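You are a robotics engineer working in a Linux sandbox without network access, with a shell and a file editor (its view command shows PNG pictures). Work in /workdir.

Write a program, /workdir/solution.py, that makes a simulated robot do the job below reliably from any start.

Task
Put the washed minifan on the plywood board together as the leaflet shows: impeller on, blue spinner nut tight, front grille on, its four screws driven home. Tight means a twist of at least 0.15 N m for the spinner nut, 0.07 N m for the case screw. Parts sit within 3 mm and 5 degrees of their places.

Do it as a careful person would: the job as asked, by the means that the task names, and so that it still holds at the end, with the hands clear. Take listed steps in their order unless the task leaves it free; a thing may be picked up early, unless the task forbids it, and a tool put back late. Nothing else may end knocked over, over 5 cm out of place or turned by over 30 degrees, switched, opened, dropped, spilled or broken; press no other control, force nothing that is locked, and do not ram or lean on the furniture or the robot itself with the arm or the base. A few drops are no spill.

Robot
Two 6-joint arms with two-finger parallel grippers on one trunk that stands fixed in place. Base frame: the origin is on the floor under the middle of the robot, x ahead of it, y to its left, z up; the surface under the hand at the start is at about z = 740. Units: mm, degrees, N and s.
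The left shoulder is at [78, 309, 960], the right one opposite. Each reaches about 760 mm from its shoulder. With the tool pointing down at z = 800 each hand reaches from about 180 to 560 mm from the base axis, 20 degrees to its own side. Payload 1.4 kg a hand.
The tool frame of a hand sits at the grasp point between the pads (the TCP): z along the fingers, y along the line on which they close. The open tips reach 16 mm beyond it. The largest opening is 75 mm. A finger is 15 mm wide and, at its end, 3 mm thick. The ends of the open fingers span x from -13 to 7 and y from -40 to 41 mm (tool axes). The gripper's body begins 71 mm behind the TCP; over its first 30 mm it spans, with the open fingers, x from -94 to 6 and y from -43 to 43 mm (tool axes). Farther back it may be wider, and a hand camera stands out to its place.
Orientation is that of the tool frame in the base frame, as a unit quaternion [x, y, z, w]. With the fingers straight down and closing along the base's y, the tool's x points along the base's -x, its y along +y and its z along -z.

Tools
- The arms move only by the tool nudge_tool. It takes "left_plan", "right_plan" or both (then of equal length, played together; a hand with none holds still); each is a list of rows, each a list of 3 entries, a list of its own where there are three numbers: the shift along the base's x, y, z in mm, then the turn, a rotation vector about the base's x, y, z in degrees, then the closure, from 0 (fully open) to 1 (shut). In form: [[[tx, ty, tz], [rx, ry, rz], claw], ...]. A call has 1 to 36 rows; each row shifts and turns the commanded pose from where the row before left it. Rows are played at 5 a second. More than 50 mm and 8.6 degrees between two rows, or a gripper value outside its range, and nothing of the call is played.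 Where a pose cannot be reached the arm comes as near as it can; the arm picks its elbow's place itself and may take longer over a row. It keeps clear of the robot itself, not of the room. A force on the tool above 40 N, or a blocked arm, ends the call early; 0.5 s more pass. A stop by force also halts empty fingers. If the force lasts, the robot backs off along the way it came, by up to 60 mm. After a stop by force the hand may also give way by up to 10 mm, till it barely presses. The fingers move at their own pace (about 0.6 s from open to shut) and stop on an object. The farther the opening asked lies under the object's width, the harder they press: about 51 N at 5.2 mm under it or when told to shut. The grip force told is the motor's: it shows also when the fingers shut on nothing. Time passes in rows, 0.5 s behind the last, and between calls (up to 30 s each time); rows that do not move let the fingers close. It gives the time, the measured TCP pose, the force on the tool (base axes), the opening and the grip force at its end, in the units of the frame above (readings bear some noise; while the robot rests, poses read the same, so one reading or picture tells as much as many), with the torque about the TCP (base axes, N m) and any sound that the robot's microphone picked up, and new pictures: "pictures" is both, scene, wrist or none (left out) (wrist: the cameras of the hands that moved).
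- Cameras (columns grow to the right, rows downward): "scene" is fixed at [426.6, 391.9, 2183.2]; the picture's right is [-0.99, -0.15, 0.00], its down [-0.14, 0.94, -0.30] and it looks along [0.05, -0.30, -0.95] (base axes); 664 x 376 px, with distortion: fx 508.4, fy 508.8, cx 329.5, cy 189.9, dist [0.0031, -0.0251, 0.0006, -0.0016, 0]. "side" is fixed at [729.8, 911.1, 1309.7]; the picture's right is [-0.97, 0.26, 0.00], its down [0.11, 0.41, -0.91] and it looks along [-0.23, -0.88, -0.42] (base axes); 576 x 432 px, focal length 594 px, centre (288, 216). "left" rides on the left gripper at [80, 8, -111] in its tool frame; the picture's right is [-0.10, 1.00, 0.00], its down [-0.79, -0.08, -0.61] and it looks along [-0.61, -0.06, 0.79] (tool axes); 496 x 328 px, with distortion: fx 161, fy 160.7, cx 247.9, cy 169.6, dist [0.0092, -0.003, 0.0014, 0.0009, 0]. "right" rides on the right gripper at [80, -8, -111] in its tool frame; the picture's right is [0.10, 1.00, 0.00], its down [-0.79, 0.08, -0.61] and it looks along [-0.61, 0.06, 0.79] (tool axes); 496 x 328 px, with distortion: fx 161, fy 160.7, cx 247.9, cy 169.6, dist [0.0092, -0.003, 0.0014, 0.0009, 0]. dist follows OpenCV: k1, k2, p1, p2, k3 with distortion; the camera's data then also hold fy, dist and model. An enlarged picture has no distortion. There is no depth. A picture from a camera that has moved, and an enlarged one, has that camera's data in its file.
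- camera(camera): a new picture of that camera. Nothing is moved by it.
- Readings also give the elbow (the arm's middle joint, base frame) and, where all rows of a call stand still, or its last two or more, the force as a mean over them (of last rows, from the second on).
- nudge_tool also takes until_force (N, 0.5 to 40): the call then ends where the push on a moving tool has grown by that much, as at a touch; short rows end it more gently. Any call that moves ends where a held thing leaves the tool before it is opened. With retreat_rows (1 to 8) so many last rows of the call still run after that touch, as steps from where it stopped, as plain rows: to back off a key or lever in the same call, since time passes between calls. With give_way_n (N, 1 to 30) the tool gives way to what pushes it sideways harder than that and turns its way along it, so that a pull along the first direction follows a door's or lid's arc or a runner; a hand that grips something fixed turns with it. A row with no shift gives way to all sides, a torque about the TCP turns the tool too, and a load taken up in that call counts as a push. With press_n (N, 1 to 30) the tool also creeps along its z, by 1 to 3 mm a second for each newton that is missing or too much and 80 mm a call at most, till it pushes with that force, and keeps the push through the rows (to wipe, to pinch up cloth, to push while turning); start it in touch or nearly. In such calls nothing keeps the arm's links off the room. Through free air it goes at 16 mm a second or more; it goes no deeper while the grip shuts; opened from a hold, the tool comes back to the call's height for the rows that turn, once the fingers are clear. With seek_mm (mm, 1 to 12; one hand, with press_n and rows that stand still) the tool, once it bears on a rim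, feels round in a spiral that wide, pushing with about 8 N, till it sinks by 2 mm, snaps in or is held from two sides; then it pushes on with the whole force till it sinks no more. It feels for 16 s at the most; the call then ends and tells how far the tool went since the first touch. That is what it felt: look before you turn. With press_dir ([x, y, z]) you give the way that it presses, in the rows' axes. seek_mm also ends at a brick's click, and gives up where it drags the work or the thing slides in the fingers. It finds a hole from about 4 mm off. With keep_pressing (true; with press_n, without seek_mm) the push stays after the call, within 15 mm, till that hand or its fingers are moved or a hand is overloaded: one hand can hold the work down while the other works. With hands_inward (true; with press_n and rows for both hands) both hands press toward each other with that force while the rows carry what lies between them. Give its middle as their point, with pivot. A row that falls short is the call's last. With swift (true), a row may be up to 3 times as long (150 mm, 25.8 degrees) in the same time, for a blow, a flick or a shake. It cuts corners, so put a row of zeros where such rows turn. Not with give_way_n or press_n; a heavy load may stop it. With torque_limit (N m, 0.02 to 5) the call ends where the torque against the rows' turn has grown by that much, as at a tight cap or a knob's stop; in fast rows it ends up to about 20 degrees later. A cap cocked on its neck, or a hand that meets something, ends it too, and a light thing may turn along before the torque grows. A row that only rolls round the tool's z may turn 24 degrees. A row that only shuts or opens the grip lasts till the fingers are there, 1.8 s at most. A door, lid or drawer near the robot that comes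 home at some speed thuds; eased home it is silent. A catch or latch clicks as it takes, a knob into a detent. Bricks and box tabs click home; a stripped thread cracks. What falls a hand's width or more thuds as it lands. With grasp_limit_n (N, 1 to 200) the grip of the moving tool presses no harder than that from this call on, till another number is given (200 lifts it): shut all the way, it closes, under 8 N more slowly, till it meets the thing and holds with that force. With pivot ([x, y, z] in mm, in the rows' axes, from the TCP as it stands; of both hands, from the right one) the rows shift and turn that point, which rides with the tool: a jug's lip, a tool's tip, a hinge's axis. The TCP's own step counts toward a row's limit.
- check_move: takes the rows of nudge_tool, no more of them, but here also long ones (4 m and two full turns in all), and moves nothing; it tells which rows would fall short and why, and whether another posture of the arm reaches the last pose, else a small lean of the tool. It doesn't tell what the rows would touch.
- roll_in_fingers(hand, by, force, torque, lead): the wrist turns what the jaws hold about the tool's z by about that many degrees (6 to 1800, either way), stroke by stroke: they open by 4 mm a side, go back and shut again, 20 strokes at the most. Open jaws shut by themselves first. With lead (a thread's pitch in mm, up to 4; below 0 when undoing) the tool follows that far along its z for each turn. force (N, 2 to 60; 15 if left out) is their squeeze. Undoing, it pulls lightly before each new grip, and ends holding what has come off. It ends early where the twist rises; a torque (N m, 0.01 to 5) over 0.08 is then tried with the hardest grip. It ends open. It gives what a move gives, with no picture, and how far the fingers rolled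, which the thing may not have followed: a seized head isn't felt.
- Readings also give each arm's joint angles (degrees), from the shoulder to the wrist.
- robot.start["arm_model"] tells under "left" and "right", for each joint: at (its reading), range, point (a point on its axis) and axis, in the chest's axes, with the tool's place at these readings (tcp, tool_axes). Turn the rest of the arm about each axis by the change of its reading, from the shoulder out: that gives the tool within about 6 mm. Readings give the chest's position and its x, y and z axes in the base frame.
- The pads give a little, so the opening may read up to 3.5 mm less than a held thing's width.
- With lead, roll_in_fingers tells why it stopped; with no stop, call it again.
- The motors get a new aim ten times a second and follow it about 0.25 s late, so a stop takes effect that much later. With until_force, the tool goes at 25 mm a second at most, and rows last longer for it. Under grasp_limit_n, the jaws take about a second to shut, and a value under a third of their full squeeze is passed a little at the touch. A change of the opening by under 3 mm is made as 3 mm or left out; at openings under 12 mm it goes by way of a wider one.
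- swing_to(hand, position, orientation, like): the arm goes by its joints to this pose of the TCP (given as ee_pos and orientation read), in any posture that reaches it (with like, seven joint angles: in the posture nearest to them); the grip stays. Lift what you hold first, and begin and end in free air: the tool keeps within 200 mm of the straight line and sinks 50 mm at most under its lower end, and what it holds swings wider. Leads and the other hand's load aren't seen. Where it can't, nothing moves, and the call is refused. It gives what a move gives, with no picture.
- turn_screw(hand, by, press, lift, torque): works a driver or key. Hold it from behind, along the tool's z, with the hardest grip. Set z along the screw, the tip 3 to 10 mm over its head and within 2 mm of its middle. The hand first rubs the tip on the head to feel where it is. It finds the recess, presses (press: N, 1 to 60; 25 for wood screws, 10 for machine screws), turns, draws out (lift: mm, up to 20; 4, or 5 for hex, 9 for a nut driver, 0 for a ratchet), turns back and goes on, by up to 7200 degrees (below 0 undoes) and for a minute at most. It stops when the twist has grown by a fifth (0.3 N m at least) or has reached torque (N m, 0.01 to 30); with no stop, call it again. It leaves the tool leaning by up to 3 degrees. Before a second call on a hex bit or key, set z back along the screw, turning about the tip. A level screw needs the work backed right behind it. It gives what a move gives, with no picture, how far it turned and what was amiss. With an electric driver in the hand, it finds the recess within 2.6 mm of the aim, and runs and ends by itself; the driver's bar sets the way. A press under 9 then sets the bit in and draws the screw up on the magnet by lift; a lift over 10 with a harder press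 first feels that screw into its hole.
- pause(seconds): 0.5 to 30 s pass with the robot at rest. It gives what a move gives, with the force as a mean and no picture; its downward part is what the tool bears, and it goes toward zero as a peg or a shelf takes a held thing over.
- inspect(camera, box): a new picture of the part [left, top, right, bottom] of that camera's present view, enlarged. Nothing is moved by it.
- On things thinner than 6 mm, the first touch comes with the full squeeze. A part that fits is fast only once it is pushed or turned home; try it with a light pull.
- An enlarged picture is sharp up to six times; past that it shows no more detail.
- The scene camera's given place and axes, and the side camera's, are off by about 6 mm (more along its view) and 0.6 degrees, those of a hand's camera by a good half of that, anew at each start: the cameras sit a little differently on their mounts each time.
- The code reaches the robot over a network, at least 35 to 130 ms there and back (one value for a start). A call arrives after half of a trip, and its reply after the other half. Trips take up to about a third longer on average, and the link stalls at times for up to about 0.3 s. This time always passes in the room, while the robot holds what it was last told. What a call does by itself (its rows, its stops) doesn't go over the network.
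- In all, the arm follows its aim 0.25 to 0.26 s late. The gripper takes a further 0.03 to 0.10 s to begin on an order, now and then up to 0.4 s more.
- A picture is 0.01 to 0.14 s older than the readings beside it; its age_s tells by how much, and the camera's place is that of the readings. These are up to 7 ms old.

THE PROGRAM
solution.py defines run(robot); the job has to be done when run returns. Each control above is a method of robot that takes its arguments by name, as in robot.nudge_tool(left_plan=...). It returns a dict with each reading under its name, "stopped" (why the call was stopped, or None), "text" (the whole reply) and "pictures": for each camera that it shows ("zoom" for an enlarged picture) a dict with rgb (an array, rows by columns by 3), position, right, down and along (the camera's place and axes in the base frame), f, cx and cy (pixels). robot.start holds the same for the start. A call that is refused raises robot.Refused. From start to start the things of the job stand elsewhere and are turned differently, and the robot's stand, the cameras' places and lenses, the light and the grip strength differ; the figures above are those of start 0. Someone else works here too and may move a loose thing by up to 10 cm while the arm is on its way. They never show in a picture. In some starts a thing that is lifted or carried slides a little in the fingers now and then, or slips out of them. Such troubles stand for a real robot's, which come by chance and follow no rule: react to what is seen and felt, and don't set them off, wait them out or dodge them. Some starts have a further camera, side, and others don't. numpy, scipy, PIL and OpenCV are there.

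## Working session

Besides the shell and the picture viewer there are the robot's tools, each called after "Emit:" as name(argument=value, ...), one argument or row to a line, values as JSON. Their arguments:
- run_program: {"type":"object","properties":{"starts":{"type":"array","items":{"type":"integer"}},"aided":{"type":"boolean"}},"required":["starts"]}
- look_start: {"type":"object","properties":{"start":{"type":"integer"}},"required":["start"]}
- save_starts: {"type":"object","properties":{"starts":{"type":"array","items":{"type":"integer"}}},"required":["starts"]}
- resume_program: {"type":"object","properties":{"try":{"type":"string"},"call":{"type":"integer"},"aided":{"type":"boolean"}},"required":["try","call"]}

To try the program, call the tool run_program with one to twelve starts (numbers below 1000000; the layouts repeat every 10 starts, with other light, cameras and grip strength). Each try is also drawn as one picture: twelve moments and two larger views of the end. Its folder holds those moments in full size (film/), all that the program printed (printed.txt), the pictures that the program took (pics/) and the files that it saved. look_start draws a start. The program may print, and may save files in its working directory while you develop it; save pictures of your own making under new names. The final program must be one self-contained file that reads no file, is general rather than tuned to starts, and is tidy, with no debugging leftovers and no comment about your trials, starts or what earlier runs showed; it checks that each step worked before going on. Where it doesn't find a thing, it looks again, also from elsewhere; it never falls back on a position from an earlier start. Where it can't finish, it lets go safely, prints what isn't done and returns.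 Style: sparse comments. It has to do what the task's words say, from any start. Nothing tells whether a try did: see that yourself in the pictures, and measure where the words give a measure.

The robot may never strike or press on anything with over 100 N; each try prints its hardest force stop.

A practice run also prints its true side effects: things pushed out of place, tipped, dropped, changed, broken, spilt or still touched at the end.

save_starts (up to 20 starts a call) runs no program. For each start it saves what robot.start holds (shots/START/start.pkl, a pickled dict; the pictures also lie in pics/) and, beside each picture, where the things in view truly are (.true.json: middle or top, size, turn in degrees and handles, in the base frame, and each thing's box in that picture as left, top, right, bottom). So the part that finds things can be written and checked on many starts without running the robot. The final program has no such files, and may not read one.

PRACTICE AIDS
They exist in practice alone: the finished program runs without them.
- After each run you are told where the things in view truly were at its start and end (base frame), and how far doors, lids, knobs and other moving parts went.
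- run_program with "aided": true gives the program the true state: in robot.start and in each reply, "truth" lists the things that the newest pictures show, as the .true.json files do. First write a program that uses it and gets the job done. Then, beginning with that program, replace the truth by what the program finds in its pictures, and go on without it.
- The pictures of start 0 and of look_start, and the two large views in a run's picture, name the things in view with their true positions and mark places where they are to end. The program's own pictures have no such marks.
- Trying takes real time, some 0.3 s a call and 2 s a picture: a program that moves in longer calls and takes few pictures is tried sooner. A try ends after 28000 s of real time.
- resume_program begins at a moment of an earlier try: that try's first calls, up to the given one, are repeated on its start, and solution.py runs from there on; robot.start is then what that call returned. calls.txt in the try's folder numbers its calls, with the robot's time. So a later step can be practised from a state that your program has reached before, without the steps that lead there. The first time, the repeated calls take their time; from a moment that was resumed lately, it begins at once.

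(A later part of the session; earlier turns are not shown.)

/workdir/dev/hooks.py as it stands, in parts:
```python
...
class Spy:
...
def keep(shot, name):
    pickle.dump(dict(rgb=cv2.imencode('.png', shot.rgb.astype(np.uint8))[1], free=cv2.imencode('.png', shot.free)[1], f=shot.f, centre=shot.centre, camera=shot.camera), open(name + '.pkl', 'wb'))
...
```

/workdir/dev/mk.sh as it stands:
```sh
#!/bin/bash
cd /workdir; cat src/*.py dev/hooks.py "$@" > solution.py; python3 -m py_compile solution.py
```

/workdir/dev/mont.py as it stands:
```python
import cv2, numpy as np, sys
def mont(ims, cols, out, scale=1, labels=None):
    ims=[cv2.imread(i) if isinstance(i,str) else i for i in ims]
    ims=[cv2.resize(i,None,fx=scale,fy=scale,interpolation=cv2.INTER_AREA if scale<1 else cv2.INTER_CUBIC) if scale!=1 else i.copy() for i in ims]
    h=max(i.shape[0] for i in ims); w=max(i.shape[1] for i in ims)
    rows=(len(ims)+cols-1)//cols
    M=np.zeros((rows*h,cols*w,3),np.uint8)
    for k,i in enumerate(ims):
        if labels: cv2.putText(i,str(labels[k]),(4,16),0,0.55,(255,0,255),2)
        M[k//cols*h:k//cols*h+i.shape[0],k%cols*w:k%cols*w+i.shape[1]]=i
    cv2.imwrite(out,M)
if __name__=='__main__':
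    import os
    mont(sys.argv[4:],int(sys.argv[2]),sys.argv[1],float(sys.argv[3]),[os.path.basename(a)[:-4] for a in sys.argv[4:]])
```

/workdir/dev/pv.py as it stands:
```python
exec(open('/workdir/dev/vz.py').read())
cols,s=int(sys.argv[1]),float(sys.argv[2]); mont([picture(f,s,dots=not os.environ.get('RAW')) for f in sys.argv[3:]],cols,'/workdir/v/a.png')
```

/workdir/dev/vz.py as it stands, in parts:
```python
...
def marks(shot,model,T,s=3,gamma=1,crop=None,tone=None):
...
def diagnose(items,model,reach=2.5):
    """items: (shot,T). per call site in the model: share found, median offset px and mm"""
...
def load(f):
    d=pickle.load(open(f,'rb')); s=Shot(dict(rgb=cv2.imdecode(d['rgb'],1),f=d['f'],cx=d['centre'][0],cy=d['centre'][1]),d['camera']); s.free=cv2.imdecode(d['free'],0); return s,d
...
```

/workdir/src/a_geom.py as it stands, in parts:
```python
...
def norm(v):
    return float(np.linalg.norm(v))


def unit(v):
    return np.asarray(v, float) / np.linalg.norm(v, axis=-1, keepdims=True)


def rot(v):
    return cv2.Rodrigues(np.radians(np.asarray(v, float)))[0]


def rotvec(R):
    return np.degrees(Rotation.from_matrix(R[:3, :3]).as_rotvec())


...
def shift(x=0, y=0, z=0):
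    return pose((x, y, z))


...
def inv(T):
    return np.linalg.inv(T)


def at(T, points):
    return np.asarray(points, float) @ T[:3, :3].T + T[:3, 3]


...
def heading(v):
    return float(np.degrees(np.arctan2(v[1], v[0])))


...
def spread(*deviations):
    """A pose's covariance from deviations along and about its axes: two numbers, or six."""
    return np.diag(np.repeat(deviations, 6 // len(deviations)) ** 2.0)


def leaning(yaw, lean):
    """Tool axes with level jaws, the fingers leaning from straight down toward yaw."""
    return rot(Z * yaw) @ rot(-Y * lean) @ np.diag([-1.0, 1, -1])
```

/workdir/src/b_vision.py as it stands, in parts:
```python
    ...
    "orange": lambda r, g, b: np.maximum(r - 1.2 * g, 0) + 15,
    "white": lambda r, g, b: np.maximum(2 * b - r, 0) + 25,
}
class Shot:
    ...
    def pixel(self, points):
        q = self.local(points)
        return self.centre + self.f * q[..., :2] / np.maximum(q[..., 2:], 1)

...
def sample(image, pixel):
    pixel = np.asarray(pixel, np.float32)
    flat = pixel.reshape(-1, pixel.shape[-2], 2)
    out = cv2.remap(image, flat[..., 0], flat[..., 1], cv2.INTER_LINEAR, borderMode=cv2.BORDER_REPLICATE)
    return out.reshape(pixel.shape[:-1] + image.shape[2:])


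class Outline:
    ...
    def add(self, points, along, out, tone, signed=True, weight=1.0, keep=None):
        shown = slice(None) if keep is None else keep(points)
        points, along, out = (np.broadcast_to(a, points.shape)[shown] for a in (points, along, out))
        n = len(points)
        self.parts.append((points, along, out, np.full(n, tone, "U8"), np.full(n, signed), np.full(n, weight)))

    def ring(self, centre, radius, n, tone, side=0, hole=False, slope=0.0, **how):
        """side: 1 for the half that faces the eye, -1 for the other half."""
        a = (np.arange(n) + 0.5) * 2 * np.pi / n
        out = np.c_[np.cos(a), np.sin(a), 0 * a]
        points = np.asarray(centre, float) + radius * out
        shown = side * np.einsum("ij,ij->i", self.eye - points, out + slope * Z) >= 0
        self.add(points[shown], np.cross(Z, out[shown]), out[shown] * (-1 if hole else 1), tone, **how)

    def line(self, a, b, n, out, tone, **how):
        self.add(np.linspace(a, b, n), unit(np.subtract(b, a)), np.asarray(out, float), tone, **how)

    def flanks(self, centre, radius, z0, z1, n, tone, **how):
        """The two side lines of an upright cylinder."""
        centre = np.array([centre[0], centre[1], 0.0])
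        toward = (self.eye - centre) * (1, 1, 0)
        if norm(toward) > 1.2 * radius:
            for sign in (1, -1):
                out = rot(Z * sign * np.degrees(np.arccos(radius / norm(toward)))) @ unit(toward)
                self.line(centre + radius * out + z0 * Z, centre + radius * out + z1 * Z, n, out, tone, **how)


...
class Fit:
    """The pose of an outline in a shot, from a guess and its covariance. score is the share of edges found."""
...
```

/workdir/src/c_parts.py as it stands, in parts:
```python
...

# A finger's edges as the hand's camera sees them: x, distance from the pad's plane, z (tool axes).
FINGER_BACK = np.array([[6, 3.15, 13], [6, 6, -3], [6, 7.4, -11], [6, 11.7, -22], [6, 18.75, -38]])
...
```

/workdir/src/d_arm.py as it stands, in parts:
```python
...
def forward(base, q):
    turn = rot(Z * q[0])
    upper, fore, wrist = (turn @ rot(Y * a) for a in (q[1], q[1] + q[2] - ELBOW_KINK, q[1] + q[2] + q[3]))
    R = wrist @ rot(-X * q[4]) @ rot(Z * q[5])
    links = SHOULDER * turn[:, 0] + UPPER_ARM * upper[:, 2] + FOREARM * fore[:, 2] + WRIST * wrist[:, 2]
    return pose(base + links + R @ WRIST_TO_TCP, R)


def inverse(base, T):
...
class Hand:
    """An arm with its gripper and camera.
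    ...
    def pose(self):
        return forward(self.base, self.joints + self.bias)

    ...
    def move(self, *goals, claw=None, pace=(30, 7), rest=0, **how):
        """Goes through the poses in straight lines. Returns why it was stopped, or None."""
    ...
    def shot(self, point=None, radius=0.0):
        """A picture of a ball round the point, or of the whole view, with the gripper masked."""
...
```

```bash
cd /workdir && python3 - <<'E'
import numpy as np
np.set_printoptions(precision=2,suppress=True,linewidth=190)
print(np.load('runs/011_start2/ramp.npy'))
print(np.load('runs/011_start13/ramp.npy')[::2,:7])
for s in (2,13): print(np.load(f'runs/011_start{s}/dith.npy')[:6])
print(np.load('runs/011_start2/swing.npy')[:17])
E
```

```text
[[ 0.1   0.22 -0.22  0.01  0.61 -0.01  0.22 -2.   -0.2   0.1   0.02  0.04 -0.01]
 [ 0.2   0.35 -0.17  0.46  0.24 -0.11  0.33  1.4  -0.7   0.6  -0.03  0.02  0.  ]
 [ 0.3   0.41 -0.18  0.76 -0.05  0.18  0.48 -0.6  -0.6   0.5  -0.03  0.02  0.  ]
 [ 0.4   0.48  0.33  0.13  0.64  0.18  0.63 -1.4  -0.3   0.2   0.01 -0.01  0.02]
 [ 0.5   0.63  0.04  1.28  0.02  0.17  0.78  3.2  -0.5   0.2  -0.01 -0.02  0.05]
 [ 0.6   0.5   0.16  0.98  0.48  0.74  0.56 -1.3   0.5   0.3   0.   -0.03  0.  ]
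 [ 0.7   0.89  0.35  0.86  0.72  0.41  0.72 -0.5   0.1  -0.9  -0.03 -0.03  0.03]
 [ 0.8   0.85  0.27  1.5   0.41  0.75  0.76  1.1  -0.2   0.4  -0.02  0.    0.  ]
 [ 0.7   0.69  0.25  1.25  0.47  0.71  0.73  1.8   0.9   0.3   0.01  0.03  0.01]
 [ 0.6   0.66  0.47  0.44  0.93  0.7   0.82  2.3   0.1   0.    0.01  0.03  0.03]
 [ 0.5   0.64  0.39  0.5   0.85  0.42  0.61 -0.8   0.1  -0.5   0.01 -0.01 -0.01]
 [ 0.4   0.45  0.34  0.43  0.46  0.44  0.55 -1.6  -0.1   0.2   0.02  0.01 -0.01]
 [ 0.3   0.29  0.34  0.03  0.66  0.43  0.41 -0.5   0.8  -0.4   0.03  0.   -0.01]
 [ 0.2   0.28  0.46 -0.31  0.88  0.22  0.34 -2.3  -0.2  -2.2   0.01 -0.04 -0.05]
 [ 0.1   0.15  0.06  0.25  0.11  0.24  0.23 -0.1   0.   -1.3   0.   -0.02  0.01]
 [ 0.   -0.09 -0.15  0.24 -0.12  0.28  0.15  1.2   0.5   1.4   0.    0.03  0.  ]
 [-0.1  -0.12 -0.08 -0.13  0.07  0.02 -0.08  0.4  -0.8  -0.5  -0.01  0.02  0.  ]
 [-0.2  -0.08 -0.17 -0.31  0.06 -0.3  -0.14  1.7  -0.5   0.1   0.02  0.    0.03]
 [-0.3  -0.17 -0.36 -0.09 -0.34 -0.36 -0.12  2.    0.1   0.2   0.02 -0.01 -0.02]
 [-0.4  -0.47 -0.39 -0.46 -0.27 -0.14 -0.34 -0.9  -0.8  -0.9  -0.03 -0.02 -0.02]
 [-0.5  -0.45 -0.43 -0.71 -0.1  -0.54 -0.56  0.1   0.   -0.2   0.06 -0.03 -0.01]
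 [-0.6  -0.59 -0.64 -0.46 -0.49 -0.42 -0.65 -1.6   0.4  -0.2   0.01 -0.01 -0.02]
 [-0.7  -0.83 -0.54 -1.06 -0.2  -0.31 -0.97 -3.7   0.   -2.   -0.01 -0.04  0.01]
 [-0.8  -0.85 -0.91 -0.67 -0.73 -0.7  -0.72 -3.9   0.2  -1.2   0.04 -0.02 -0.02]
 [-0.7  -0.68 -0.92 -0.54 -0.74 -0.78 -0.71  2.1  -0.1   0.7   0.01  0.04  0.04]
 [-0.6  -0.67 -0.77 -0.58 -0.61 -0.48 -0.61 -5.5   0.   -1.1  -0.03  0.   -0.02]
 [-0.5  -0.44 -0.75 -0.29 -0.58 -0.55 -0.42  2.1   0.5   0.8   0.06  0.07 -0.02]
 [-0.4  -0.32 -0.68  0.03 -0.72 -0.62 -0.44  1.6  -0.9   0.7  -0.02  0.03  0.02]
 [-0.3  -0.29 -0.38 -0.3  -0.3  -0.42 -0.48  2.2  -0.6   0.2   0.    0.02  0.01]
 [-0.2  -0.22 -0.41  0.2  -0.41 -0.39 -0.41  1.8  -0.1   0.2  -0.01  0.    0.01]
 [-0.1  -0.15 -0.33  0.22 -0.31 -0.26 -0.2   0.3   0.1   1.6  -0.03  0.04  0.03]
 [-0.   -0.12 -0.26  0.27 -0.16  0.02 -0.08  0.    0.1   0.8  -0.01  0.01  0.01]]
[[ 0.1   0.01  0.45 -0.5   0.51  0.29 -0.14]
 [ 0.3   0.26  0.53 -0.23  0.62  0.21  0.06]
 [ 0.5   0.46  0.67  0.11  0.71  0.49  0.32]
 [ 0.7   0.54  0.9   0.41  0.81  0.82  0.48]
 [ 0.7   0.51  0.94  0.22  1.08  0.94  0.48]
 [ 0.5   0.38  0.89  0.16  0.82  0.8   0.43]
 [ 0.3   0.25  0.65 -0.03  0.54  0.48  0.26]
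 [ 0.1   0.08  0.53 -0.28  0.47  0.22 -0.1 ]
 [-0.1  -0.22  0.27 -0.33  0.17  0.21 -0.26]
 [-0.3  -0.34  0.14 -0.93  0.14 -0.23 -0.38]
 [-0.5  -0.54 -0.18 -0.77 -0.17 -0.49 -0.65]
 [-0.7  -0.8  -0.41 -0.96 -0.43 -0.42 -0.71]
 [-0.7  -0.7  -0.48 -0.93 -0.44 -0.72 -0.98]
 [-0.5  -0.57 -0.29 -0.83 -0.22 -0.46 -0.64]
 [-0.3  -0.35 -0.01 -0.7  -0.14 -0.36 -0.65]
 [-0.1  -0.18  0.    0.09 -0.37  0.   -0.27]]
[[ 0.03 -0.1   0.04 -0.01 -0.11  0.13  0.1  -0.21  0.16 -0.01 -0.01  0.12]
 [ 0.07 -0.09  0.15  0.24  0.05  0.22  0.24  0.02 -0.48  0.38 -0.09  0.23]
 [ 0.24 -0.21  0.    0.27 -0.22  0.2   0.15 -0.04  0.21 -0.23 -0.04  0.16]
 [ 0.15 -0.04 -0.27  0.14  0.07  0.21  0.18  0.02 -0.42  0.31 -0.2   0.26]
 [ 0.14 -0.05  0.07 -0.09 -0.03  0.15  0.14 -0.08 -0.02  0.05  0.01 -0.33]
 [ 0.06 -0.23  0.3   0.12  0.14 -0.01  0.1  -0.11  0.05 -0.   -0.12  0.09]]
[[ 0.08  0.4  -0.35  0.12 -0.06  0.2  -0.09  0.09 -0.17  0.06  0.24 -0.1 ]
 [-0.05  0.4  -0.53  0.58 -0.12  0.05  0.07  0.21 -0.11  0.11  0.02 -0.03]
 [-0.01  0.13 -0.29  0.38  0.06 -0.09  0.05  0.23 -0.35  0.2  -0.11  0.05]
 [ 0.06  0.09 -0.02 -0.11  0.04 -0.02  0.06  0.14  0.04 -0.11  0.04 -0.04]
 [-0.11  0.12  0.23 -0.62  0.18 -0.15  0.1   0.23  0.05  0.03 -0.3  -0.23]
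 [ 0.14  0.08 -0.3   0.52 -0.06 -0.25 -0.05 -0.11  0.37 -0.17  0.03 -0.27]]
[[-45.    -0.4    0.3    1.1    0.02  -0.24   0.16  -0.09   0.11  -0.27   0.01   0.     0.  ]
 [-22.    -0.7    0.4    0.     0.08   0.14  -0.35   0.58  -0.09   0.1   -0.03   0.03  -0.03]
 [  0.    -1.2    0.8   -0.2    0.05  -0.1    0.12   0.16   0.13   0.15  -0.02  -0.01  -0.06]
 [ 22.    -0.5    1.     1.4    0.23  -0.54   0.66  -0.63  -0.45   0.48  -0.01   0.01   0.  ]
 [ 45.    -1.4    0.5    1.1    0.11  -0.55   0.66  -0.35  -0.24   0.48  -0.02  -0.04  -0.05]
 [ 22.    -1.5    0.4    0.2   -0.01  -0.02  -0.15   0.56   0.21  -0.06  -0.03  -0.01  -0.01]
 [  0.    -1.6    0.7   -0.5    0.03  -0.    -0.06   0.48   0.25  -0.2    0.03   0.02   0.04]
 [-22.    -0.6    0.4    1.3   -0.03  -0.24   0.06   0.1    0.3   -0.17   0.03  -0.03   0.03]
 [-45.    -0.8    0.4    0.5   -0.07  -0.47   0.66  -0.49   0.44  -0.19   0.03  -0.02   0.03]
 [-22.    -1.5    0.1   -0.2    0.06  -0.13   0.14   0.24  -0.1    0.07  -0.02  -0.03  -0.06]
 [  0.    -1.     0.     0.6    0.09  -0.2    0.13   0.13  -0.33   0.39  -0.04   0.01  -0.03]
 [ 22.    -1.2    0.2    1.6    0.13  -0.62   0.69  -0.44  -0.41   0.38   0.    -0.01  -0.06]
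 [ 45.    -1.7    0.5    1.4    0.01  -0.88   1.27  -0.89   0.05   0.47  -0.03   0.    -0.03]
 [ 22.    -1.7    0.8   -0.8    0.08  -0.03   0.08   0.34   0.11  -0.23   0.03   0.04   0.04]
 [  0.    -1.6    0.1   -0.3    0.09  -0.31   0.5   -0.15  -0.14  -0.15   0.02   0.01   0.02]
 [-22.    -0.6    0.1    1.9   -0.03  -0.24  -0.06   0.26   0.19  -0.2   -0.03   0.02   0.06]
 [-45.    -0.5   -0.     1.9   -0.11  -0.57   0.55  -0.44   0.44  -0.38   0.01  -0.01   0.04]]
```

```bash
cd /workdir && cat > dev/t7.py <<'E'
exec(open('/workdir/dev/vz.py').read())
base=np.array([60,-300,960.]); q0=inverse(base,pose((560,-250,930),leaning(20,38))); print(q0)
for s in (2,13):
  for r in np.load(f'/workdir/runs/011_start{s}/ramp.npy')[:20]:
    A,B=forward(base,q0+r[0]),forward(base,q0+r[1:7]); print(round(r[0],1),B[:3,3]-A[:3,3],rotvec(B@inv(A)))
E
python3 dev/t7.py; cat runs/009_start2/pics/$(ls runs/009_start2/pics | grep zoom.json | head -1)
```

```text
[  3.52  28.19  85.92  29.05  10.06 -13.12]
0.1 [-1.46  0.73  2.23] [-0.03  0.12 -0.04]
0.2 [-1.2   0.45  1.34] [-0.17 -0.06 -0.13]
0.3 [-0.64  0.69  1.76] [ 0.03 -0.33 -0.1 ]
0.4 [0.33 0.22 1.76] [-0.05 -0.06 -0.24]
0.5 [-1.59  0.27 -0.14] [-0.1  -0.12 -0.28]
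0.6 [-1.   -0.59  1.55] [ 0.1  -0.17  0.01]
0.7 [-0.7   0.76  1.73] [-0.22 -0.17  0.01]
0.8 [-1.5   0.11  0.81] [-0.05 -0.23  0.05]
0.7 [-1.4  -0.14  0.83] [ 0.03 -0.12 -0.03]
0.6 [-0.6   0.91  1.45] [ 0.2   0.1  -0.07]
0.5 [-1.39  0.97  0.26] [-0.02  0.26  0.01]
0.4 [-0.47  0.62  0.16] [ 0.11  0.08 -0.05]
0.3 [-0.24  0.39  0.66] [ 0.16  0.17 -0.02]
0.2 [-0.5   0.85 -0.26] [ 0.06  0.46 -0.01]
0.1 [-0.86  0.93 -0.57] [0.18 0.16 0.03]
0.0 [-0.6  0.1  0.1] [ 0.31  0.01 -0.04]
-0.1 [-0.54  0.18 -0.23] [0.1  0.16 0.04]
-0.2 [-0.56  0.76 -0.07] [-0.06  0.18  0.01]
-0.3 [-0.88  1.05 -0.72] [ 0.06  0.14 -0.05]
-0.4 [-0.29  0.14  0.13] [0.24 0.1  0.04]
0.1 [ 1.04 -0.38  0.03] [0.   0.13 0.21]
0.2 [ 0.6  -0.95 -1.56] [-0.03 -0.07  0.17]
0.3 [ 1.26 -0.71  0.76] [-0.21 -0.04  0.1 ]
0.4 [ 1.33 -0.88  0.16] [ 0.06 -0.05  0.16]
0.5 [ 1.01 -0.44  0.56] [-0.11 -0.05  0.1 ]
0.6 [ 0.9  -0.29 -0.65] [-0.22 -0.01  0.17]
0.7 [ 1.   -1.14 -0.07] [-0.02 -0.03  0.09]
0.8 [ 0.6  -0.89  0.51] [-0.1  -0.13  0.17]
0.7 [ 0.8  -1.04  0.33] [0.07 0.1  0.13]
0.6 [-0.2  -0.49 -1.15] [0.09 0.3  0.16]
0.5 [ 0.11 -0.24 -1.64] [0.18 0.37 0.1 ]
0.4 [-0.27 -0.48 -1.94] [-0.13  0.4   0.13]
0.3 [ 0.36  0.09 -1.34] [0.11 0.27 0.09]
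0.2 [ 0.8  -0.95 -1.55] [0.18 0.22 0.13]
0.1 [ 0.15  0.02 -1.87] [-0.04  0.38  0.21]
0.0 [ 0.6  0.  -1.5] [0.07 0.33 0.14]
-0.1 [-0.14 -0.32 -2.13] [0.13 0.39 0.19]
-0.2 [ 0.44 -0.84 -1.27] [0.24 0.34 0.13]
-0.3 [ 1.02 -0.15 -0.62] [-0.    0.24  0.06]
-0.4 [ 0.31 -0.26 -1.77] [0.16 0.35 0.14]
{"position": [324.4, -160.0, 1118.6], "right": [-0.5477, 0.8347, -0.0575], "down": [0.2197, 0.2097, 0.9527], "along": [0.8074, 0.5091, -0.2984], "f": 157.7, "cx": 249.1, "cy": 169.0, "age_s": 0.047}
```

```bash
cd /workdir && RAW=1 python3 dev/pv.py 4 0.8 runs/009_start0/imp[4-7].pkl runs/009_start3/imp[4-7].pkl runs/009_start4/imp[4-7].pkl; ls runs/006_start2 runs/006_start2/pics | head -70 | tr '\n' ' '; cat dev/e4.py
```

```text
runs/006_start2: cage00.pkl cage00.png cage01.pkl cage01.png cage02.pkl cage02.png cage03.pkl cage03.png cage04.pkl cage04.png cage05.pkl cage05.png cage06.pkl cage06.png cage07.pkl cage07.png calls.txt film film.png grille1.pkl grille1.png grille2.pkl grille2.png grille3.pkl grille3.png grille4.pkl grille4.png imp1.pkl imp1.png nut0.pkl nut0.png nut1.pkl nut1.png pics printed.txt screw1.pkl screw1.png screw2.pkl screw2.png solution.py  runs/006_start2/pics: 000_left.json 000_left.png 000_right.json 000_right.png 000_scene.json 000_scene.png 000_side.json 000_side.png 002_zoom.json 002_zoom.png 005_zoom.json 005_zoom.png 007_zoom.json 007_zoom.png 010_zoom.json 010_zoom.png 012_zoom.json 012_zoom.png 014_zoom.json 014_zoom.png 017_zoom.json 017_zoom.png 019_zoom.json 019_zoom.png 021_zoom.json 021_zoom.png 024_zoom.json def run(robot):
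    L=Arm(robot,'left'); A=Arm(robot,'right'); th=truth(robot.start)
    Rb=rot([0,0,-76]); c=np.array([539,78,841.])
    k=0
    for arm in [L,A]:
        home=(arm.cp.copy(),arm.cR.copy())
        for dist,lean,dyaw,ang in [(260,0,0,15),(260,20,0,15),(260,20,45,15),(260,20,-45,15),(260,40,0,12),(260,40,50,12),(260,40,-50,12),(300,10,80,15),(300,10,-80,15),(200,20,0,15),(330,15,0,15),(230,30,25,12),(230,30,-25,12)]:
            if view(arm,c,dist,lean,dyaw,ang):
                zoom(arm,f'cage{k:02d}',c,135); k+=1
        if arm is L:
            g=np.array(th['front grille']['centre'])*[1,1,0]+[0,0,775]
            for j,(dist,lean,dyaw,ang) in enumerate([(280,-10,0,12),(280,20,0,15),(280,40,0,15),(280,20,70,15),(280,20,-70,15)]):
                if view(arm,g,dist,lean,dyaw,ang): zoom(arm,f'grille{j}',g,150)
            g=np.array(th['spinner nut']['centre'])
            for j,(dist,lean,dyaw,ang) in enumerate([(190,0,0,15),(190,25,0,20)]):
                if view(arm,g,dist,lean,dyaw,ang): zoom(arm,f'nut{j}',g,35)
        else:
            g=np.array(th['fan impeller']['centre'])
            for j,(dist,lean,dyaw,ang) in enumerate([(240,25,0,12),(220,40,0,15)]):
                if view(arm,g,dist,lean,dyaw,ang): zoom(arm,f'imp{j}',g,85)
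            g=c+Rb@[197,-101,-65]
            for j,(dist,lean,dyaw,ang) in enumerate([(190,-5,0,12),(190,25,0,20),(190,20,50,20)]):
                if view(arm,g,dist,lean,dyaw,ang): zoom(arm,f'screw{j}',g,60)
            g=np.array(th['cross screwdriver']['centre'])
            for j,(dist,lean,dyaw,ang) in enumerate([(230,20,0,12),(230,20,60,12)]):
                if view(arm,g,dist,lean,dyaw,ang): zoom(arm,f'driver{j}',g,110)
        arm.go(arm.cp*[1,1,0]+[0,0,950]); arm.go(*home)
```

View /workdir/v/a.png

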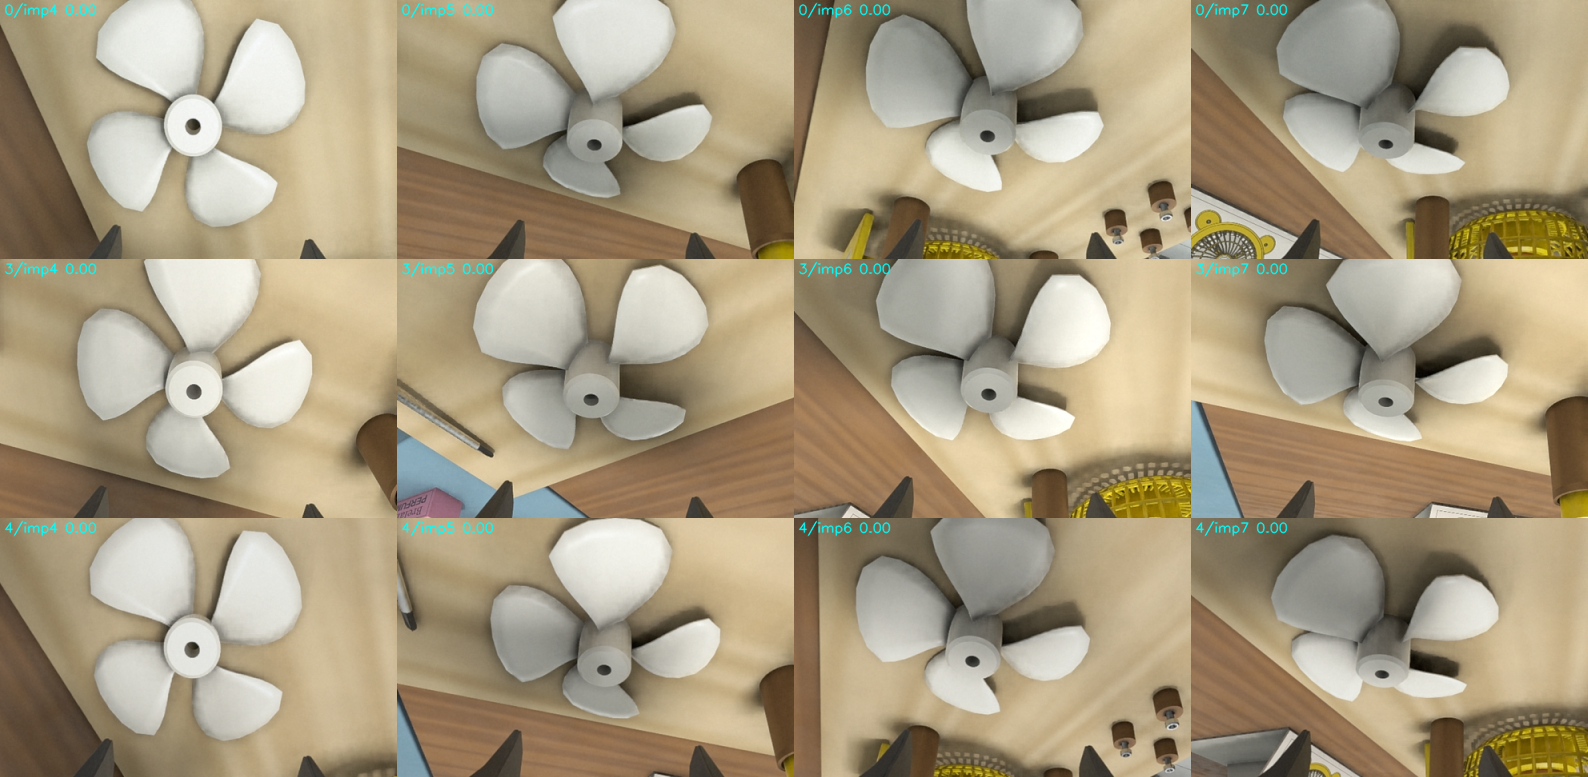

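```bash
cd /workdir && python3 - <<'E'
p='src/b_vision.py'; s=open(p).read()
s=s.replace('''    "white": lambda r, g, b: np.maximum(2 * b - r, 0) + 25,''','''    "white": lambda r, g, b: 100 * (b + 10) / (r + 10),''')
open(p,'w').write(s)
p='src/c_parts.py'; s=open(p).read()
s=s.replace('''# A finger's edges as''','''def impeller(o):
    """Origin under the hub."""
    o.ring((0, 0, 30), 4.3, 24, "light", hole=True, weight=2)
    o.ring((0, 0, 30), 14.5, 40, "light", side=1, signed=False)
    o.ring((0, 0, 28.8), 15.9, 40, "white", side=-1, weight=0.5)
    o.flanks(0 * Z, 16, 17, 28, 8, "white", weight=0.5)


def nut(o):
    """Origin under the nut."""
    o.ring((0, 0, 19), 12, 36, "blue", side=-1, slope=-2)
    o.ring((0, 0, 19), 12, 36, "light", side=1, signed=False, weight=0.5)
    o.flanks(0 * Z, 13.8, 1, 14, 10, "blue")
    o.ring((0, 0, 0), 13.7, 36, "blue", side=1)


def screwdriver(o):
    """Origin in the tip, z toward the handle."""
    for z0, r0, z1, r1, tone in ((4, 2.9, 13, 3, "dark"), (106, 13, 123, 13, "orange"), (128, 13.5, 148, 16.2, "dark"),
                                 (152, 16.5, 186, 16.5, "dark")):
        o.flanks(0 * Z, r0, z0, z1, 8, tone, upper=r1)
    o.flanks(0 * Z, 3, 16, 98, 20, "white", weight=0.5)
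    for z, radius, n, tone, out in ((14, 3, 8, "dark", Z), (125, 13, 24, "orange", Z), (189.5, 16.3, 24, "orange", -Z)):
        o.band(z, radius, n, tone, out)


# A finger's edges as''')
open(p,'w').write(s)
p='src/b_vision.py'; s=open(p).read()
s=s.replace('''    def flanks(self, centre, radius, z0, z1, n, tone, **how):
        """The two side lines of an upright cylinder."""
        centre = np.array([centre[0], centre[1], 0.0])
        toward = (self.eye - centre) * (1, 1, 0)
        if norm(toward) > 1.2 * radius:
            for sign in (1, -1):
                out = rot(Z * sign * np.degrees(np.arccos(radius / norm(toward)))) @ unit(toward)
                self.line(centre + radius * out + z0 * Z, centre + radius * out + z1 * Z, n, out, tone, **how)
''','''    def flanks(self, centre, radius, z0, z1, n, tone, upper=None, **how):
        """The two side lines of an upright cylinder, or of a cone with another upper radius."""
        centre = np.array([centre[0], centre[1], 0.0])
        toward = (self.eye - centre) * (1, 1, 0)
        if norm(toward) > 1.2 * radius:
            for sign in (1, -1):
                out = rot(Z * sign * np.degrees(np.arccos(radius / norm(toward)))) @ unit(toward)
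                self.line(centre + radius * out + z0 * Z, centre + (upper or radius) * out + z1 * Z, n, out, tone, **how)

    def band(self, z, radius, n, tone, out, **how):
        """The line between two colours round an upright cylinder, as far as it faces the eye."""
        a = np.radians(heading(self.eye) + np.linspace(-55, 55, n // 2))
        radial = np.c_[np.cos(a), np.sin(a), 0 * a]
        self.add(radius * radial + z * Z, np.cross(Z, radial), out, tone, **how)
''')
open(p,'w').write(s)
E
cat > dev/t8.py <<'E'
exec(open('/workdir/dev/vz.py').read())
items=[];ims=[]
for st in (0,2,3,4):
    for k in range(4,8):
        f=f'/workdir/runs/009_start{st}/imp{k}.pkl'
        if not os.path.exists(f): continue
        s,d=load(f); F=Fit(s,impeller,shift(210,74,-87),spread(8,8,1.5,.3,.3,.01),2); print(st,k,'%.2f'%F.score,F.pose[:3,3]); items.append((s,F.pose))
        if st in(0,3): ims.append(marks(s,impeller,F.pose,3,crop=12))
diagnose(items,impeller)
items=[]
for st in (0,2,3,4):
    for k in range(0,4):
        f=f'/workdir/runs/009_start{st}/drv{k}.pkl'
        if not os.path.exists(f) or st in (0,4) and k in (1,2,3): continue
        s,d=load(f); G=pose((322,97,-79),rot(X*87.5)); F=Fit(s,screwdriver,G,spread(5,1.5,6,1,3,.01),8); print(st,k,'%.2f'%F.score,F.pose[:3,3],at(F.pose,170*Z)); items.append((s,F.pose))
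        if k in(0,1) and st<4: ims.append(marks(s,screwdriver,F.pose,.8))
diagnose(items,screwdriver)
mont(ims[:8],8,'v/a.png'); mont(ims[8:],4,'v/b.png'); mont(['v/a.png','v/b.png'],1,'v/a.png')
E
python3 dev/t8.py
```

```text
0 4 0.80 [213.32  76.39 -87.  ]
0 5 0.69 [209.    78.31 -88.22]
0 6 0.70 [208.75  76.43 -89.41]
0 7 0.73 [206.34  77.29 -88.86]
2 4 0.83 [210.53  76.   -88.37]
2 5 0.71 [209.74  76.5  -88.43]
2 6 0.80 [208.87  76.68 -88.53]
2 7 0.81 [207.84  77.47 -87.79]
3 4 0.80 [213.01  73.87 -88.35]
3 5 0.65 [212.64  73.69 -87.59]
3 6 0.77 [211.34  75.16 -89.25]
3 7 0.79 [211.02  76.98 -87.76]
4 4 0.79 [211.19  77.31 -87.75]
4 5 0.71 [202.49  83.34 -88.42]
4 6 0.81 [200.4   82.42 -89.24]
4 7 0.81 [197.73  84.65 -87.99]
 384 found 1.00 px  0.04 mm  0.02 mad 0.08 con 0.81 | o.ring((0, 0, 30), 4.3, 24, "light", hole=True, weight=2)
 282 found 0.78 px -0.60 mm -0.27 mad 0.23 con 0.07 | o.ring((0, 0, 30), 14.5, 40, "light", side=1, signed=False)
 365 found 0.45 px  0.00 mm  0.00 mad 0.52 con 0.20 | o.ring((0, 0, 28.8), 15.9, 40, "white", side=-1, weight=0.5)
 240 found 0.66 px  0.60 mm  0.28 mad 0.34 con 0.14 | o.flanks(0 * Z, 16, 17, 28, 8, "white", weight=0.5)
0 0 0.72 [329.23 100.63 -80.03] [329.2  -69.35 -77.51]
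2 0 0.74 [326.76  96.94 -80.68] [327.53 -72.96 -75.06]
2 1 0.69 [326.31  97.67 -80.71] [328.8  -72.06 -71.47]
2 2 0.65 [330.12  96.89 -81.04] [327.52 -72.81 -71.27]
2 3 0.58 [327.35 100.14 -80.13] [327.28 -69.74 -73.82]
3 0 0.78 [330.12  93.8  -81.22] [329.45 -76.14 -76.73]
3 1 0.68 [329.39  95.4  -79.93] [329.81 -74.36 -70.89]
3 2 0.65 [331.06  96.63 -80.67] [328.03 -73.1  -71.57]
3 3 0.55 [330.57  97.16 -79.67] [328.37 -72.66 -72.01]
4 0 0.74 [322.83 104.91 -80.95] [319.51 -65.04 -78.62]
 640 found 0.97 px  0.01 mm  0.00 mad 0.37 con 0.50 | o.flanks(0 * Z, r0, z0, z1, 8, tone, upper=r1)
 400 found 0.96 px -0.95 mm -0.84 mad 0.46 con 0.23 | o.flanks(0 * Z, 3, 16, 98, 20, "white", weight=0.5)
 264 found 0.76 px  0.28 mm  0.20 mad 0.45 con 0.61 | o.band(z, radius, n, tone, out)
```

```bash
cd /workdir && grep -v "^#" runs/009_start4/log.txt | cut -c1-200 | tail -12; tail -14 runs/009_start4/log.txt | cut -c1-170 | head -12; cat runs/009_start4/printed.txt | head -5 | cut -c1-300
```

```text
    f011_cage score 0.41 n 372 off [  12.12 -104.61  -30.42   -5.05    1.06   16.18] 1.0s
    f012_cage score 0.75 n 376 off [ -27.22 -110.45  -37.96    0.75    6.02  -13.18] 1.6s
board [635.13  22.67 840.59] -133.77293987985527 ([620.0, 22.0, 780.0], -135.0)
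    f013_open_fingers score 0.92 n 108 off [ 0.99  1.06 -4.29  0.01 -0.11 -0.04] 0.1s
    f014_cage score 0.81 n 362 off [ 2.77 -1.54  8.52 -0.12 -0.53  0.13] 0.6s
    f015_cage score 0.84 n 355 off [-0.48 -4.65  2.41  0.56  1.13  0.44] 0.6s
board [639.74  24.6  836.41] -134.7175426854526 [-0.25  1.44 -1.56 -5.61  0.29  2.37]
way [140. -90.   0.]
    f016_holders score 0.69 n 111 off [-7.27  5.77 -1.37  0.33  0.16 -0.23] 0.2s
    f017_cage score 0.81 n 358 off [ 3.16 -1.81 -1.32 -0.13 -0.22  0.17] 0.8s
left over [-23.8   12.86  -1.65  -0.01  -0.08   0.04] ([483.0, -8.0, 780.0], -135.0)
[('fan impeller', [389.0, -210.0, 769.0], [135.0, 135.0, 30.0]), ('front grille', [659.0, 170.0, 773.0], [203.0, 203.0, 39.0]), ('spinner nut', [482.0, 194.0, 763.0], [28.0, 27.0, 19.0]), ('case screw
    f017_cage score 0.81 n 358 off [ 3.16 -1.81 -1.32 -0.13 -0.22  0.17] 0.8s
left over [-23.8   12.86  -1.65  -0.01  -0.08   0.04] ([483.0, -8.0, 780.0], -135.0)
#24 travel t50.1 r at [286.79   5.4   35.31] err [-0.11  0.43  0.62] [0.51 0.32 0.1 ] F [-0.2 -0.5  1.7] M [-0.02, -0.02, -0.04] gap 74.8 0.0 
#26 travel t53.5 r at [322.05 -28.71  22.24] err [-1.53  0.82  1.18] [0.48 0.33 0.76] F [-1.   0.8  1.5] M [0.04, 0.02, 0.01] gap 74.8 0.1 
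#28 travel t55.8 r at [329.78 -22.39  83.89] err [-0.26 14.92 59.65] [ -7.49  -2.26 -67.46] F [0.7 0.2 1.4] M [0.01, -0.04, -0.02] gap 74.8 0.0 
#29 travel t56.5 r at [329.78 -22.39  83.89] err [-0.26 14.92 59.65] [ -7.49  -2.26 -67.46] F [0.1 0.6 0.6] M [-0.01, 0.0, 0.0] gap 74.8 0.0 
#31 travel t60.5 r at [337.01 -45.22  68.02] err [-0.54 15.82 59.86] [  4.26   1.1  -67.57] F [-0.3  0.1  0.8] M [0.01, 0.03, 0.02] gap 74.8 0.1 
#32 travel t62.5 r at [346.17 -35.49  37.08] err [ 0.56  5.72 22.86] [  1.52   0.06 -26.95] F [ 0.4  0.1 -0.4] M [0.0, 0.06, -0.02] gap 74.8 0.0 
#34 travel t65.5 r at [208.62  57.55 101.49] err [-39.63  -4.66  55.81] [-15.47  -8.83 -23.31] F [-2.  -0.2  0. ] M [-0.03, 0.0, 0.04] gap 74.8 0.1 
#35 travel t67.2 r at [179.16  83.11  43.82] err [ 0.87  0.44 -0.29] [-0.04 -0.06 -0.05] F [-1.8 -0.1 -0.8] M [-0.03, 0.01, -0.03] gap 74.8 0.1 
#37 travel t70.7 r at [205.    52.84  27.62] err [ 1.48  0.63 -0.45] [ 0.5  -0.06  0.3 ] F [0.  0.8 0.3] M [0.02, 0.03, 0.02] gap 74.8 0.1 
#39 travel t75.2 r at [231.27  75.93  27.98] err [ 1.76 -0.54  0.1 ] [ 0.02 -0.    0.07] F [0.8 0.  0.9] M [-0.03, 0.03, -0.03] gap 74.8 0.0 
```

View /workdir/v/a.png

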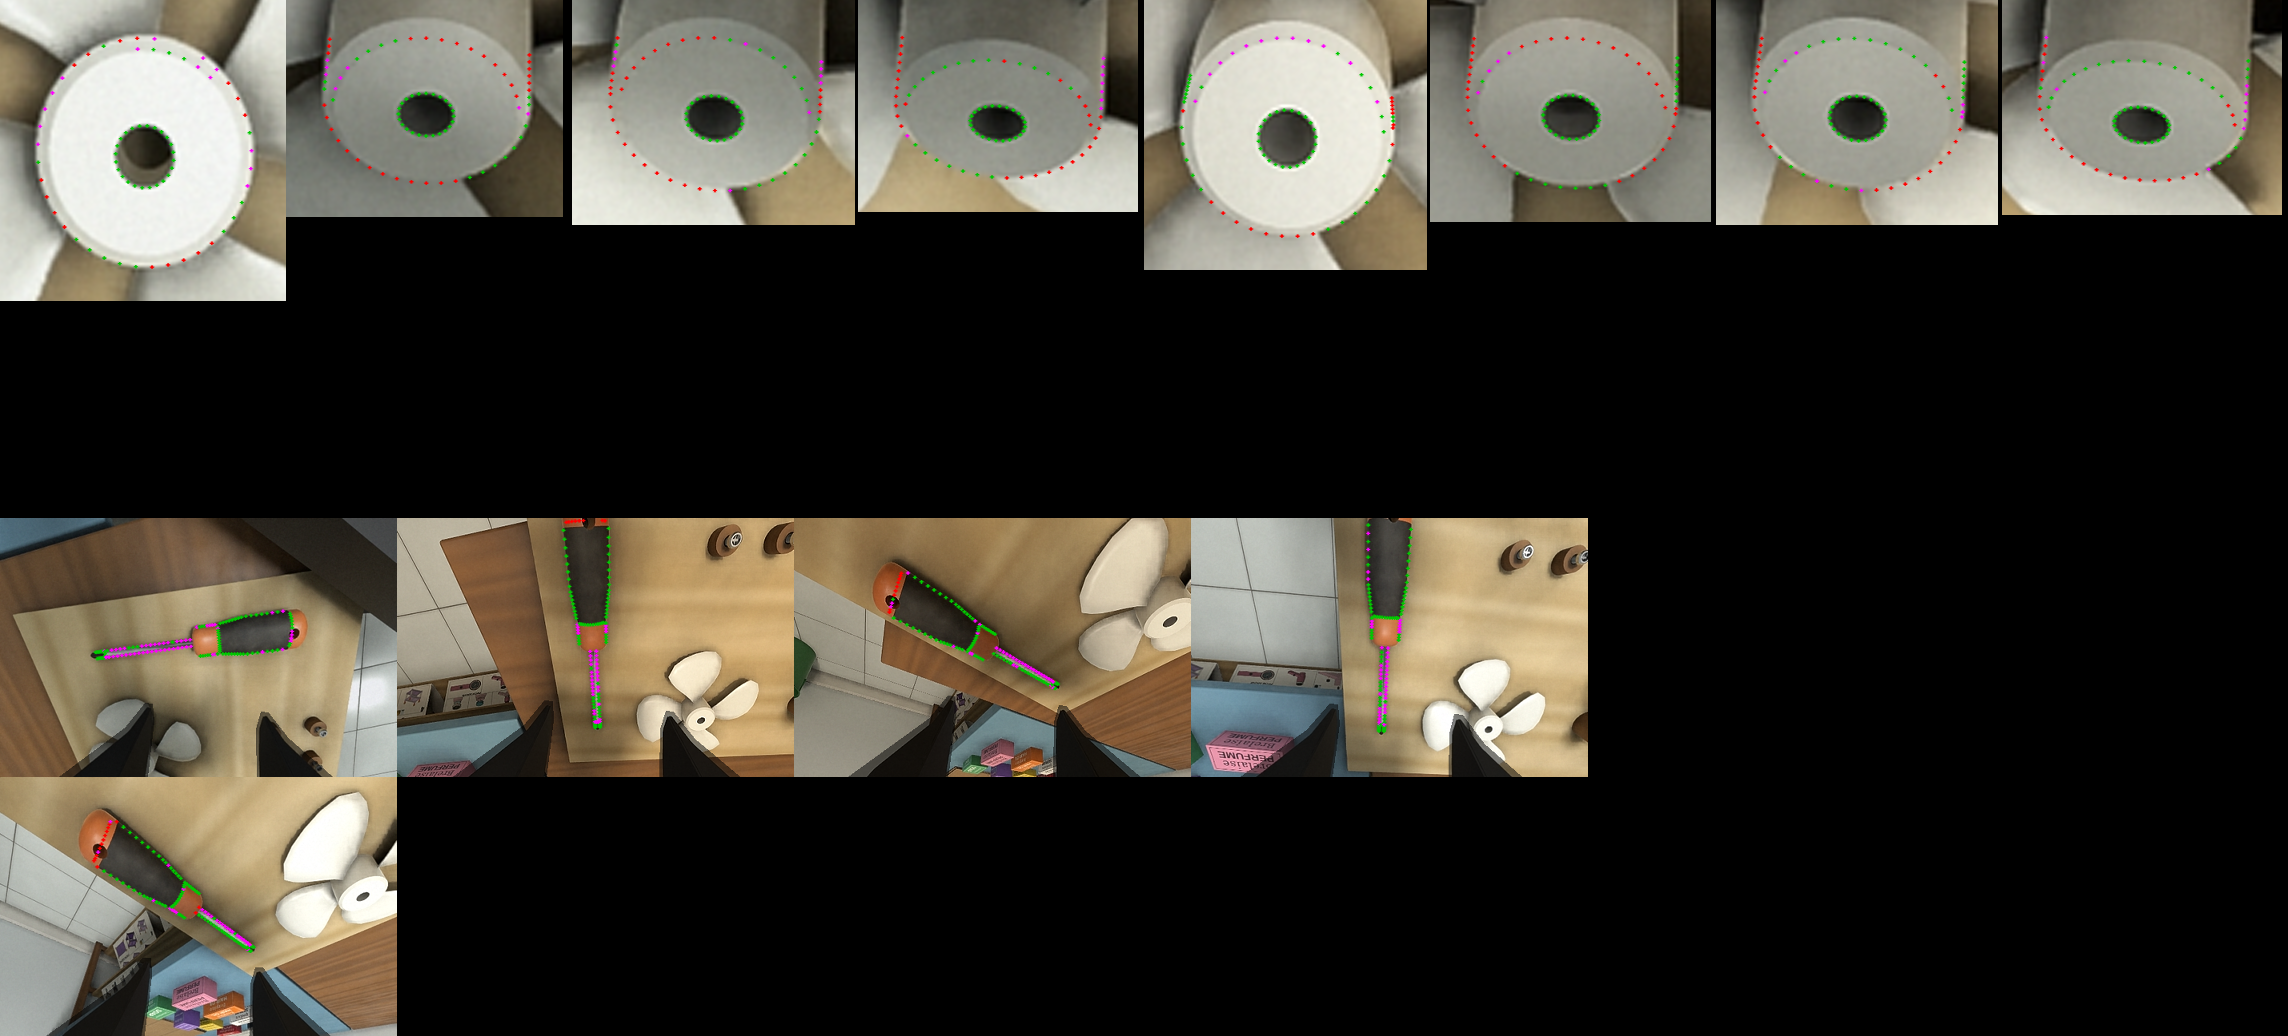

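```bash
cd /workdir && grep -h -i -m4 "row" runs/003_start0/printed.txt | cut -c1-600; grep -h -i "row" runs/010_start7/log.txt | cut -c1-700 | tail -8; cat dev/e8.py | tail -9; grep -h "out of reach" -m2 runs/00*/printed.txt runs/00*/calls.txt | cut -c1-500 | head -5; head -c 600 runs/009_start4/calls.txt
```

```text
right hand would fall short: row 1 (row 1: the arm can't take that pose from this posture; short by 196.0 mm and 0.0 degrees; no clear posture reaches the last pose from here)
-300 770 [  0. 155.   0.] right hand would fall short: row 3 (row 3: the arm would meet the robot's body; short by 211.0 mm and 0.0 degrees; no clear posture reaches the last pose from here)
-100 770 [-59.84 144.47  13.27] right hand would fall short: row 3 (row 3: the arm would meet the robot's body; short by 169.0 mm and 0.0 degrees; no clear posture reaches the last pose from here)
-100 770 [  68.88 -166.3    -0.  ] right hand would fall short: row 3 (row 3: the arm would meet the robot's body; short by 96.0 mm and 0.0 degrees; no clear posture reaches the last pose from here)
-300 770 [ 127.28 -127.28   -0.  ] right hand would fall short: row 3 (row 3: the arm would meet the robot's body; short by 110.0 mm and 0.0 degrees; no clear posture reaches the last pose from here)
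-220 772 [ -87.1  -124.4   -24.98] right hand would fall short: row 3 (row 3: the arm would meet the robot's body; short by 96.0 mm and 0.0 degrees; no clear posture reaches the last pose from here)
-300 772 [-109.16 -109.16  -31.3 ] right hand would fall short: row 3 (row 3: the arm would meet the robot's body; short by 111.0 mm and 0.0 degrees; no clear posture reaches the last pose from here)
#46 run t61.9 r at [ 355.34 -304.22  -43.1 ] err [15.  -0.5 -2.1] [ 0.46  0.8  -0.92] F [ 0.5 -0.2  0.1] M [0.03, 0.01, 0.07] gap 0.0 36.2  right hand out of reach, approached as far as the arm can: row 12 (row 12: the arm would meet the robot's body; short by 16.0 mm and 0.0 degrees) | right joints allow a turn about the tool's z of: [100.0, -100.0]
right hand out of reach, approached as far as the arm can: row 12 (row 12: the arm would meet the robot's body; short by 16.0 mm and 0.0 degrees)
        h.move(shift(z=60)@T)
    h.travel(pose((400,-300,950),leaning(0,0)))
    def can(T):
        d=T[:3,3]-h.aim[:3,3]; w=rotvec(T@inv(h.aim))
        o=robot.check_move(right_plan=[[[0,0,d[2]],w.tolist(),0],[[0,d[1],0],[0,0,0],0],[[d[0],0,0],[0,0,0],0]]); return o['text']
    for y,z,R in [(-300,770,leaning(0,0)),(-300,800,leaning(0,0)),(-300,770,leaning(0,25)),(-100,770,leaning(45,25)),(-100,770,leaning(45,0)),(-300,770,leaning(90,0)),(-220,772,leaning(-70,-32)),(-300,772,leaning(-90,-32))]:
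        log(y,z,rotvec(R),can(pose((100,y,z),R))[:260])
    h.move(pose((400,-300,800),leaning(0,0)),pose((200,-300,800),leaning(0,0))); log(h.reply['text'],h.reply.keys())
    h.move(rest=3)
1 2.2 s nudge_tool
2 2.9 s nudge_tool
3 5.1 s nudge_tool
4 5.1 s inspect
5 16.9 s nudge_tool
6 17.0 s inspect
7 19.8 s nudge_tool
8 19.8 s inspect
9 23.4 s nudge_tool
10 23.4 s inspect
11 26.8 s nudge_tool
12 26.8 s inspect
13 28.8 s nudge_tool
14 30.5 s nudge_tool
15 32.1 s nudge_tool
16 38.2 s nudge_tool
17 39.0 s nudge_tool
18 39.9 s nudge_tool
19 41.3 s nudge_tool
20 42.8 s nudge_tool
21 45.2 s nudge_tool
22 46.1 s nudge_tool
23 46.2 s inspect
24 50.1 s nudge_tool
25 50.2 s inspect
26 53.5 s nudge_tool
27 53.6 s inspect
28 55.8 s nudge_tool
29 56.5 s nudge_tool
30 56.6 s inspect
31 60.5 s 
```

```bash
cd /workdir && cat > dev/e9.py <<'E'
def run(robot):
    robot=Spy(robot); R,L=Hand(robot,'right'),Hand(robot,'left')
    R.move(pose((380,-150,1000),leaning(0,0)),claw=0)
    L.move(pose((380,170,1130),leaning(-90,60)),claw=0)
    s=L.shot(at(R.pose,(0,0,-90)),150); s.camera=inv(R.pose)@s.camera; keep(s,'side')
    R.move(pose((380,-150,1000),leaning(-90,0)))
    s=L.shot(at(R.pose,(0,0,-90)),150); s.camera=inv(R.pose)@s.camera; keep(s,'back')
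E
dev/mk.sh dev/e9.py
```

```text
(no output)
```

Emit:
run_program(
  starts=[2],
  aided=true,
)

```text
start 2: the program ran to its end; ended at 8 s after 5 calls; force stops 0; side effects: none; picture: runs/012_start2/film.png
truly, at the start (base frame, mm): fan impeller middle [661.0, -109.0, 769.0], turned -76.0 degrees; front grille middle [480.0, 321.0, 773.0], turned -76.0 degrees; spinner nut middle [377.0, 149.0, 763.0], turned -9.0 degrees; case screw middle [458.0, -122.0, 773.0], turned -76.0 degrees; case screw middle [517.0, -154.0, 773.0], turned -76.0 degrees; case screw middle [469.0, -166.0, 773.0], turned -76.0 degrees; cross screwdriver middle [615.0, -238.0, 769.0], turned 14.0 degrees; motor cage middle [547.0, 80.0, 797.0], turned -76.0 degrees; fan board middle [539.0, 78.0, 780.0], turned -76.0 degrees
truly, at the end (base frame, mm): fan impeller middle [661.0, -109.0, 769.0], turned -76.0 degrees; front grille middle [480.0, 321.0, 773.0], turned -76.0 degrees; spinner nut middle [377.0, 149.0, 763.0], turned -9.0 degrees; case screw middle [507.0, -110.0, 773.0], turned -76.0 degrees; case screw middle [458.0, -122.0, 773.0], turned -76.0 degrees; case screw middle [517.0, -154.0, 773.0], turned -76.0 degrees; case screw middle [469.0, -166.0, 773.0], turned -76.0 degrees; cross screwdriver middle [615.0, -238.0, 769.0], turned 14.0 degrees; motor cage middle [547.0, 80.0, 797.0], turned -76.0 degrees; fan board middle [539.0, 78.0, 780.0], turned -76.0 degrees
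```

```bash
cd /workdir && cat > dev/t9.py <<'E'
exec(open('/workdir/dev/vz.py').read())
ims=[]
for f,ax,off in (('side',X,0*X),('back',Y,70*X)):
    s,d=load(f'/workdir/runs/012_start2/{f}.pkl'); k=2; print(s.camera[:3,3])
    a,z=np.meshgrid(np.arange(-150,190,1/k),np.arange(-230,40,1/k))
    im=np.ascontiguousarray((255*(sample(s.rgb,s.pixel(off+a[...,None]*ax+z[...,None]*Z))[...,::-1]/255)**.6).astype(np.uint8))
    for v in range(-140,190,20): im[::5,(v+150)*k]=(255,0,255); cv2.putText(im,str(v),((v+150)*k-10,10),0,.33,(0,0,255))
    for v in range(-220,40,20): im[(v+230)*k,::5]=(255,0,255); cv2.putText(im,str(v),(0,(v+230)*k),0,.33,(0,0,255))
    ims.append(im)
mont(ims,2,'/workdir/v/a.png')
E
python3 dev/t9.py
```

```text
[  97.95  542.34 -111.29]
[ 540.58 -101.12 -116.32]
```

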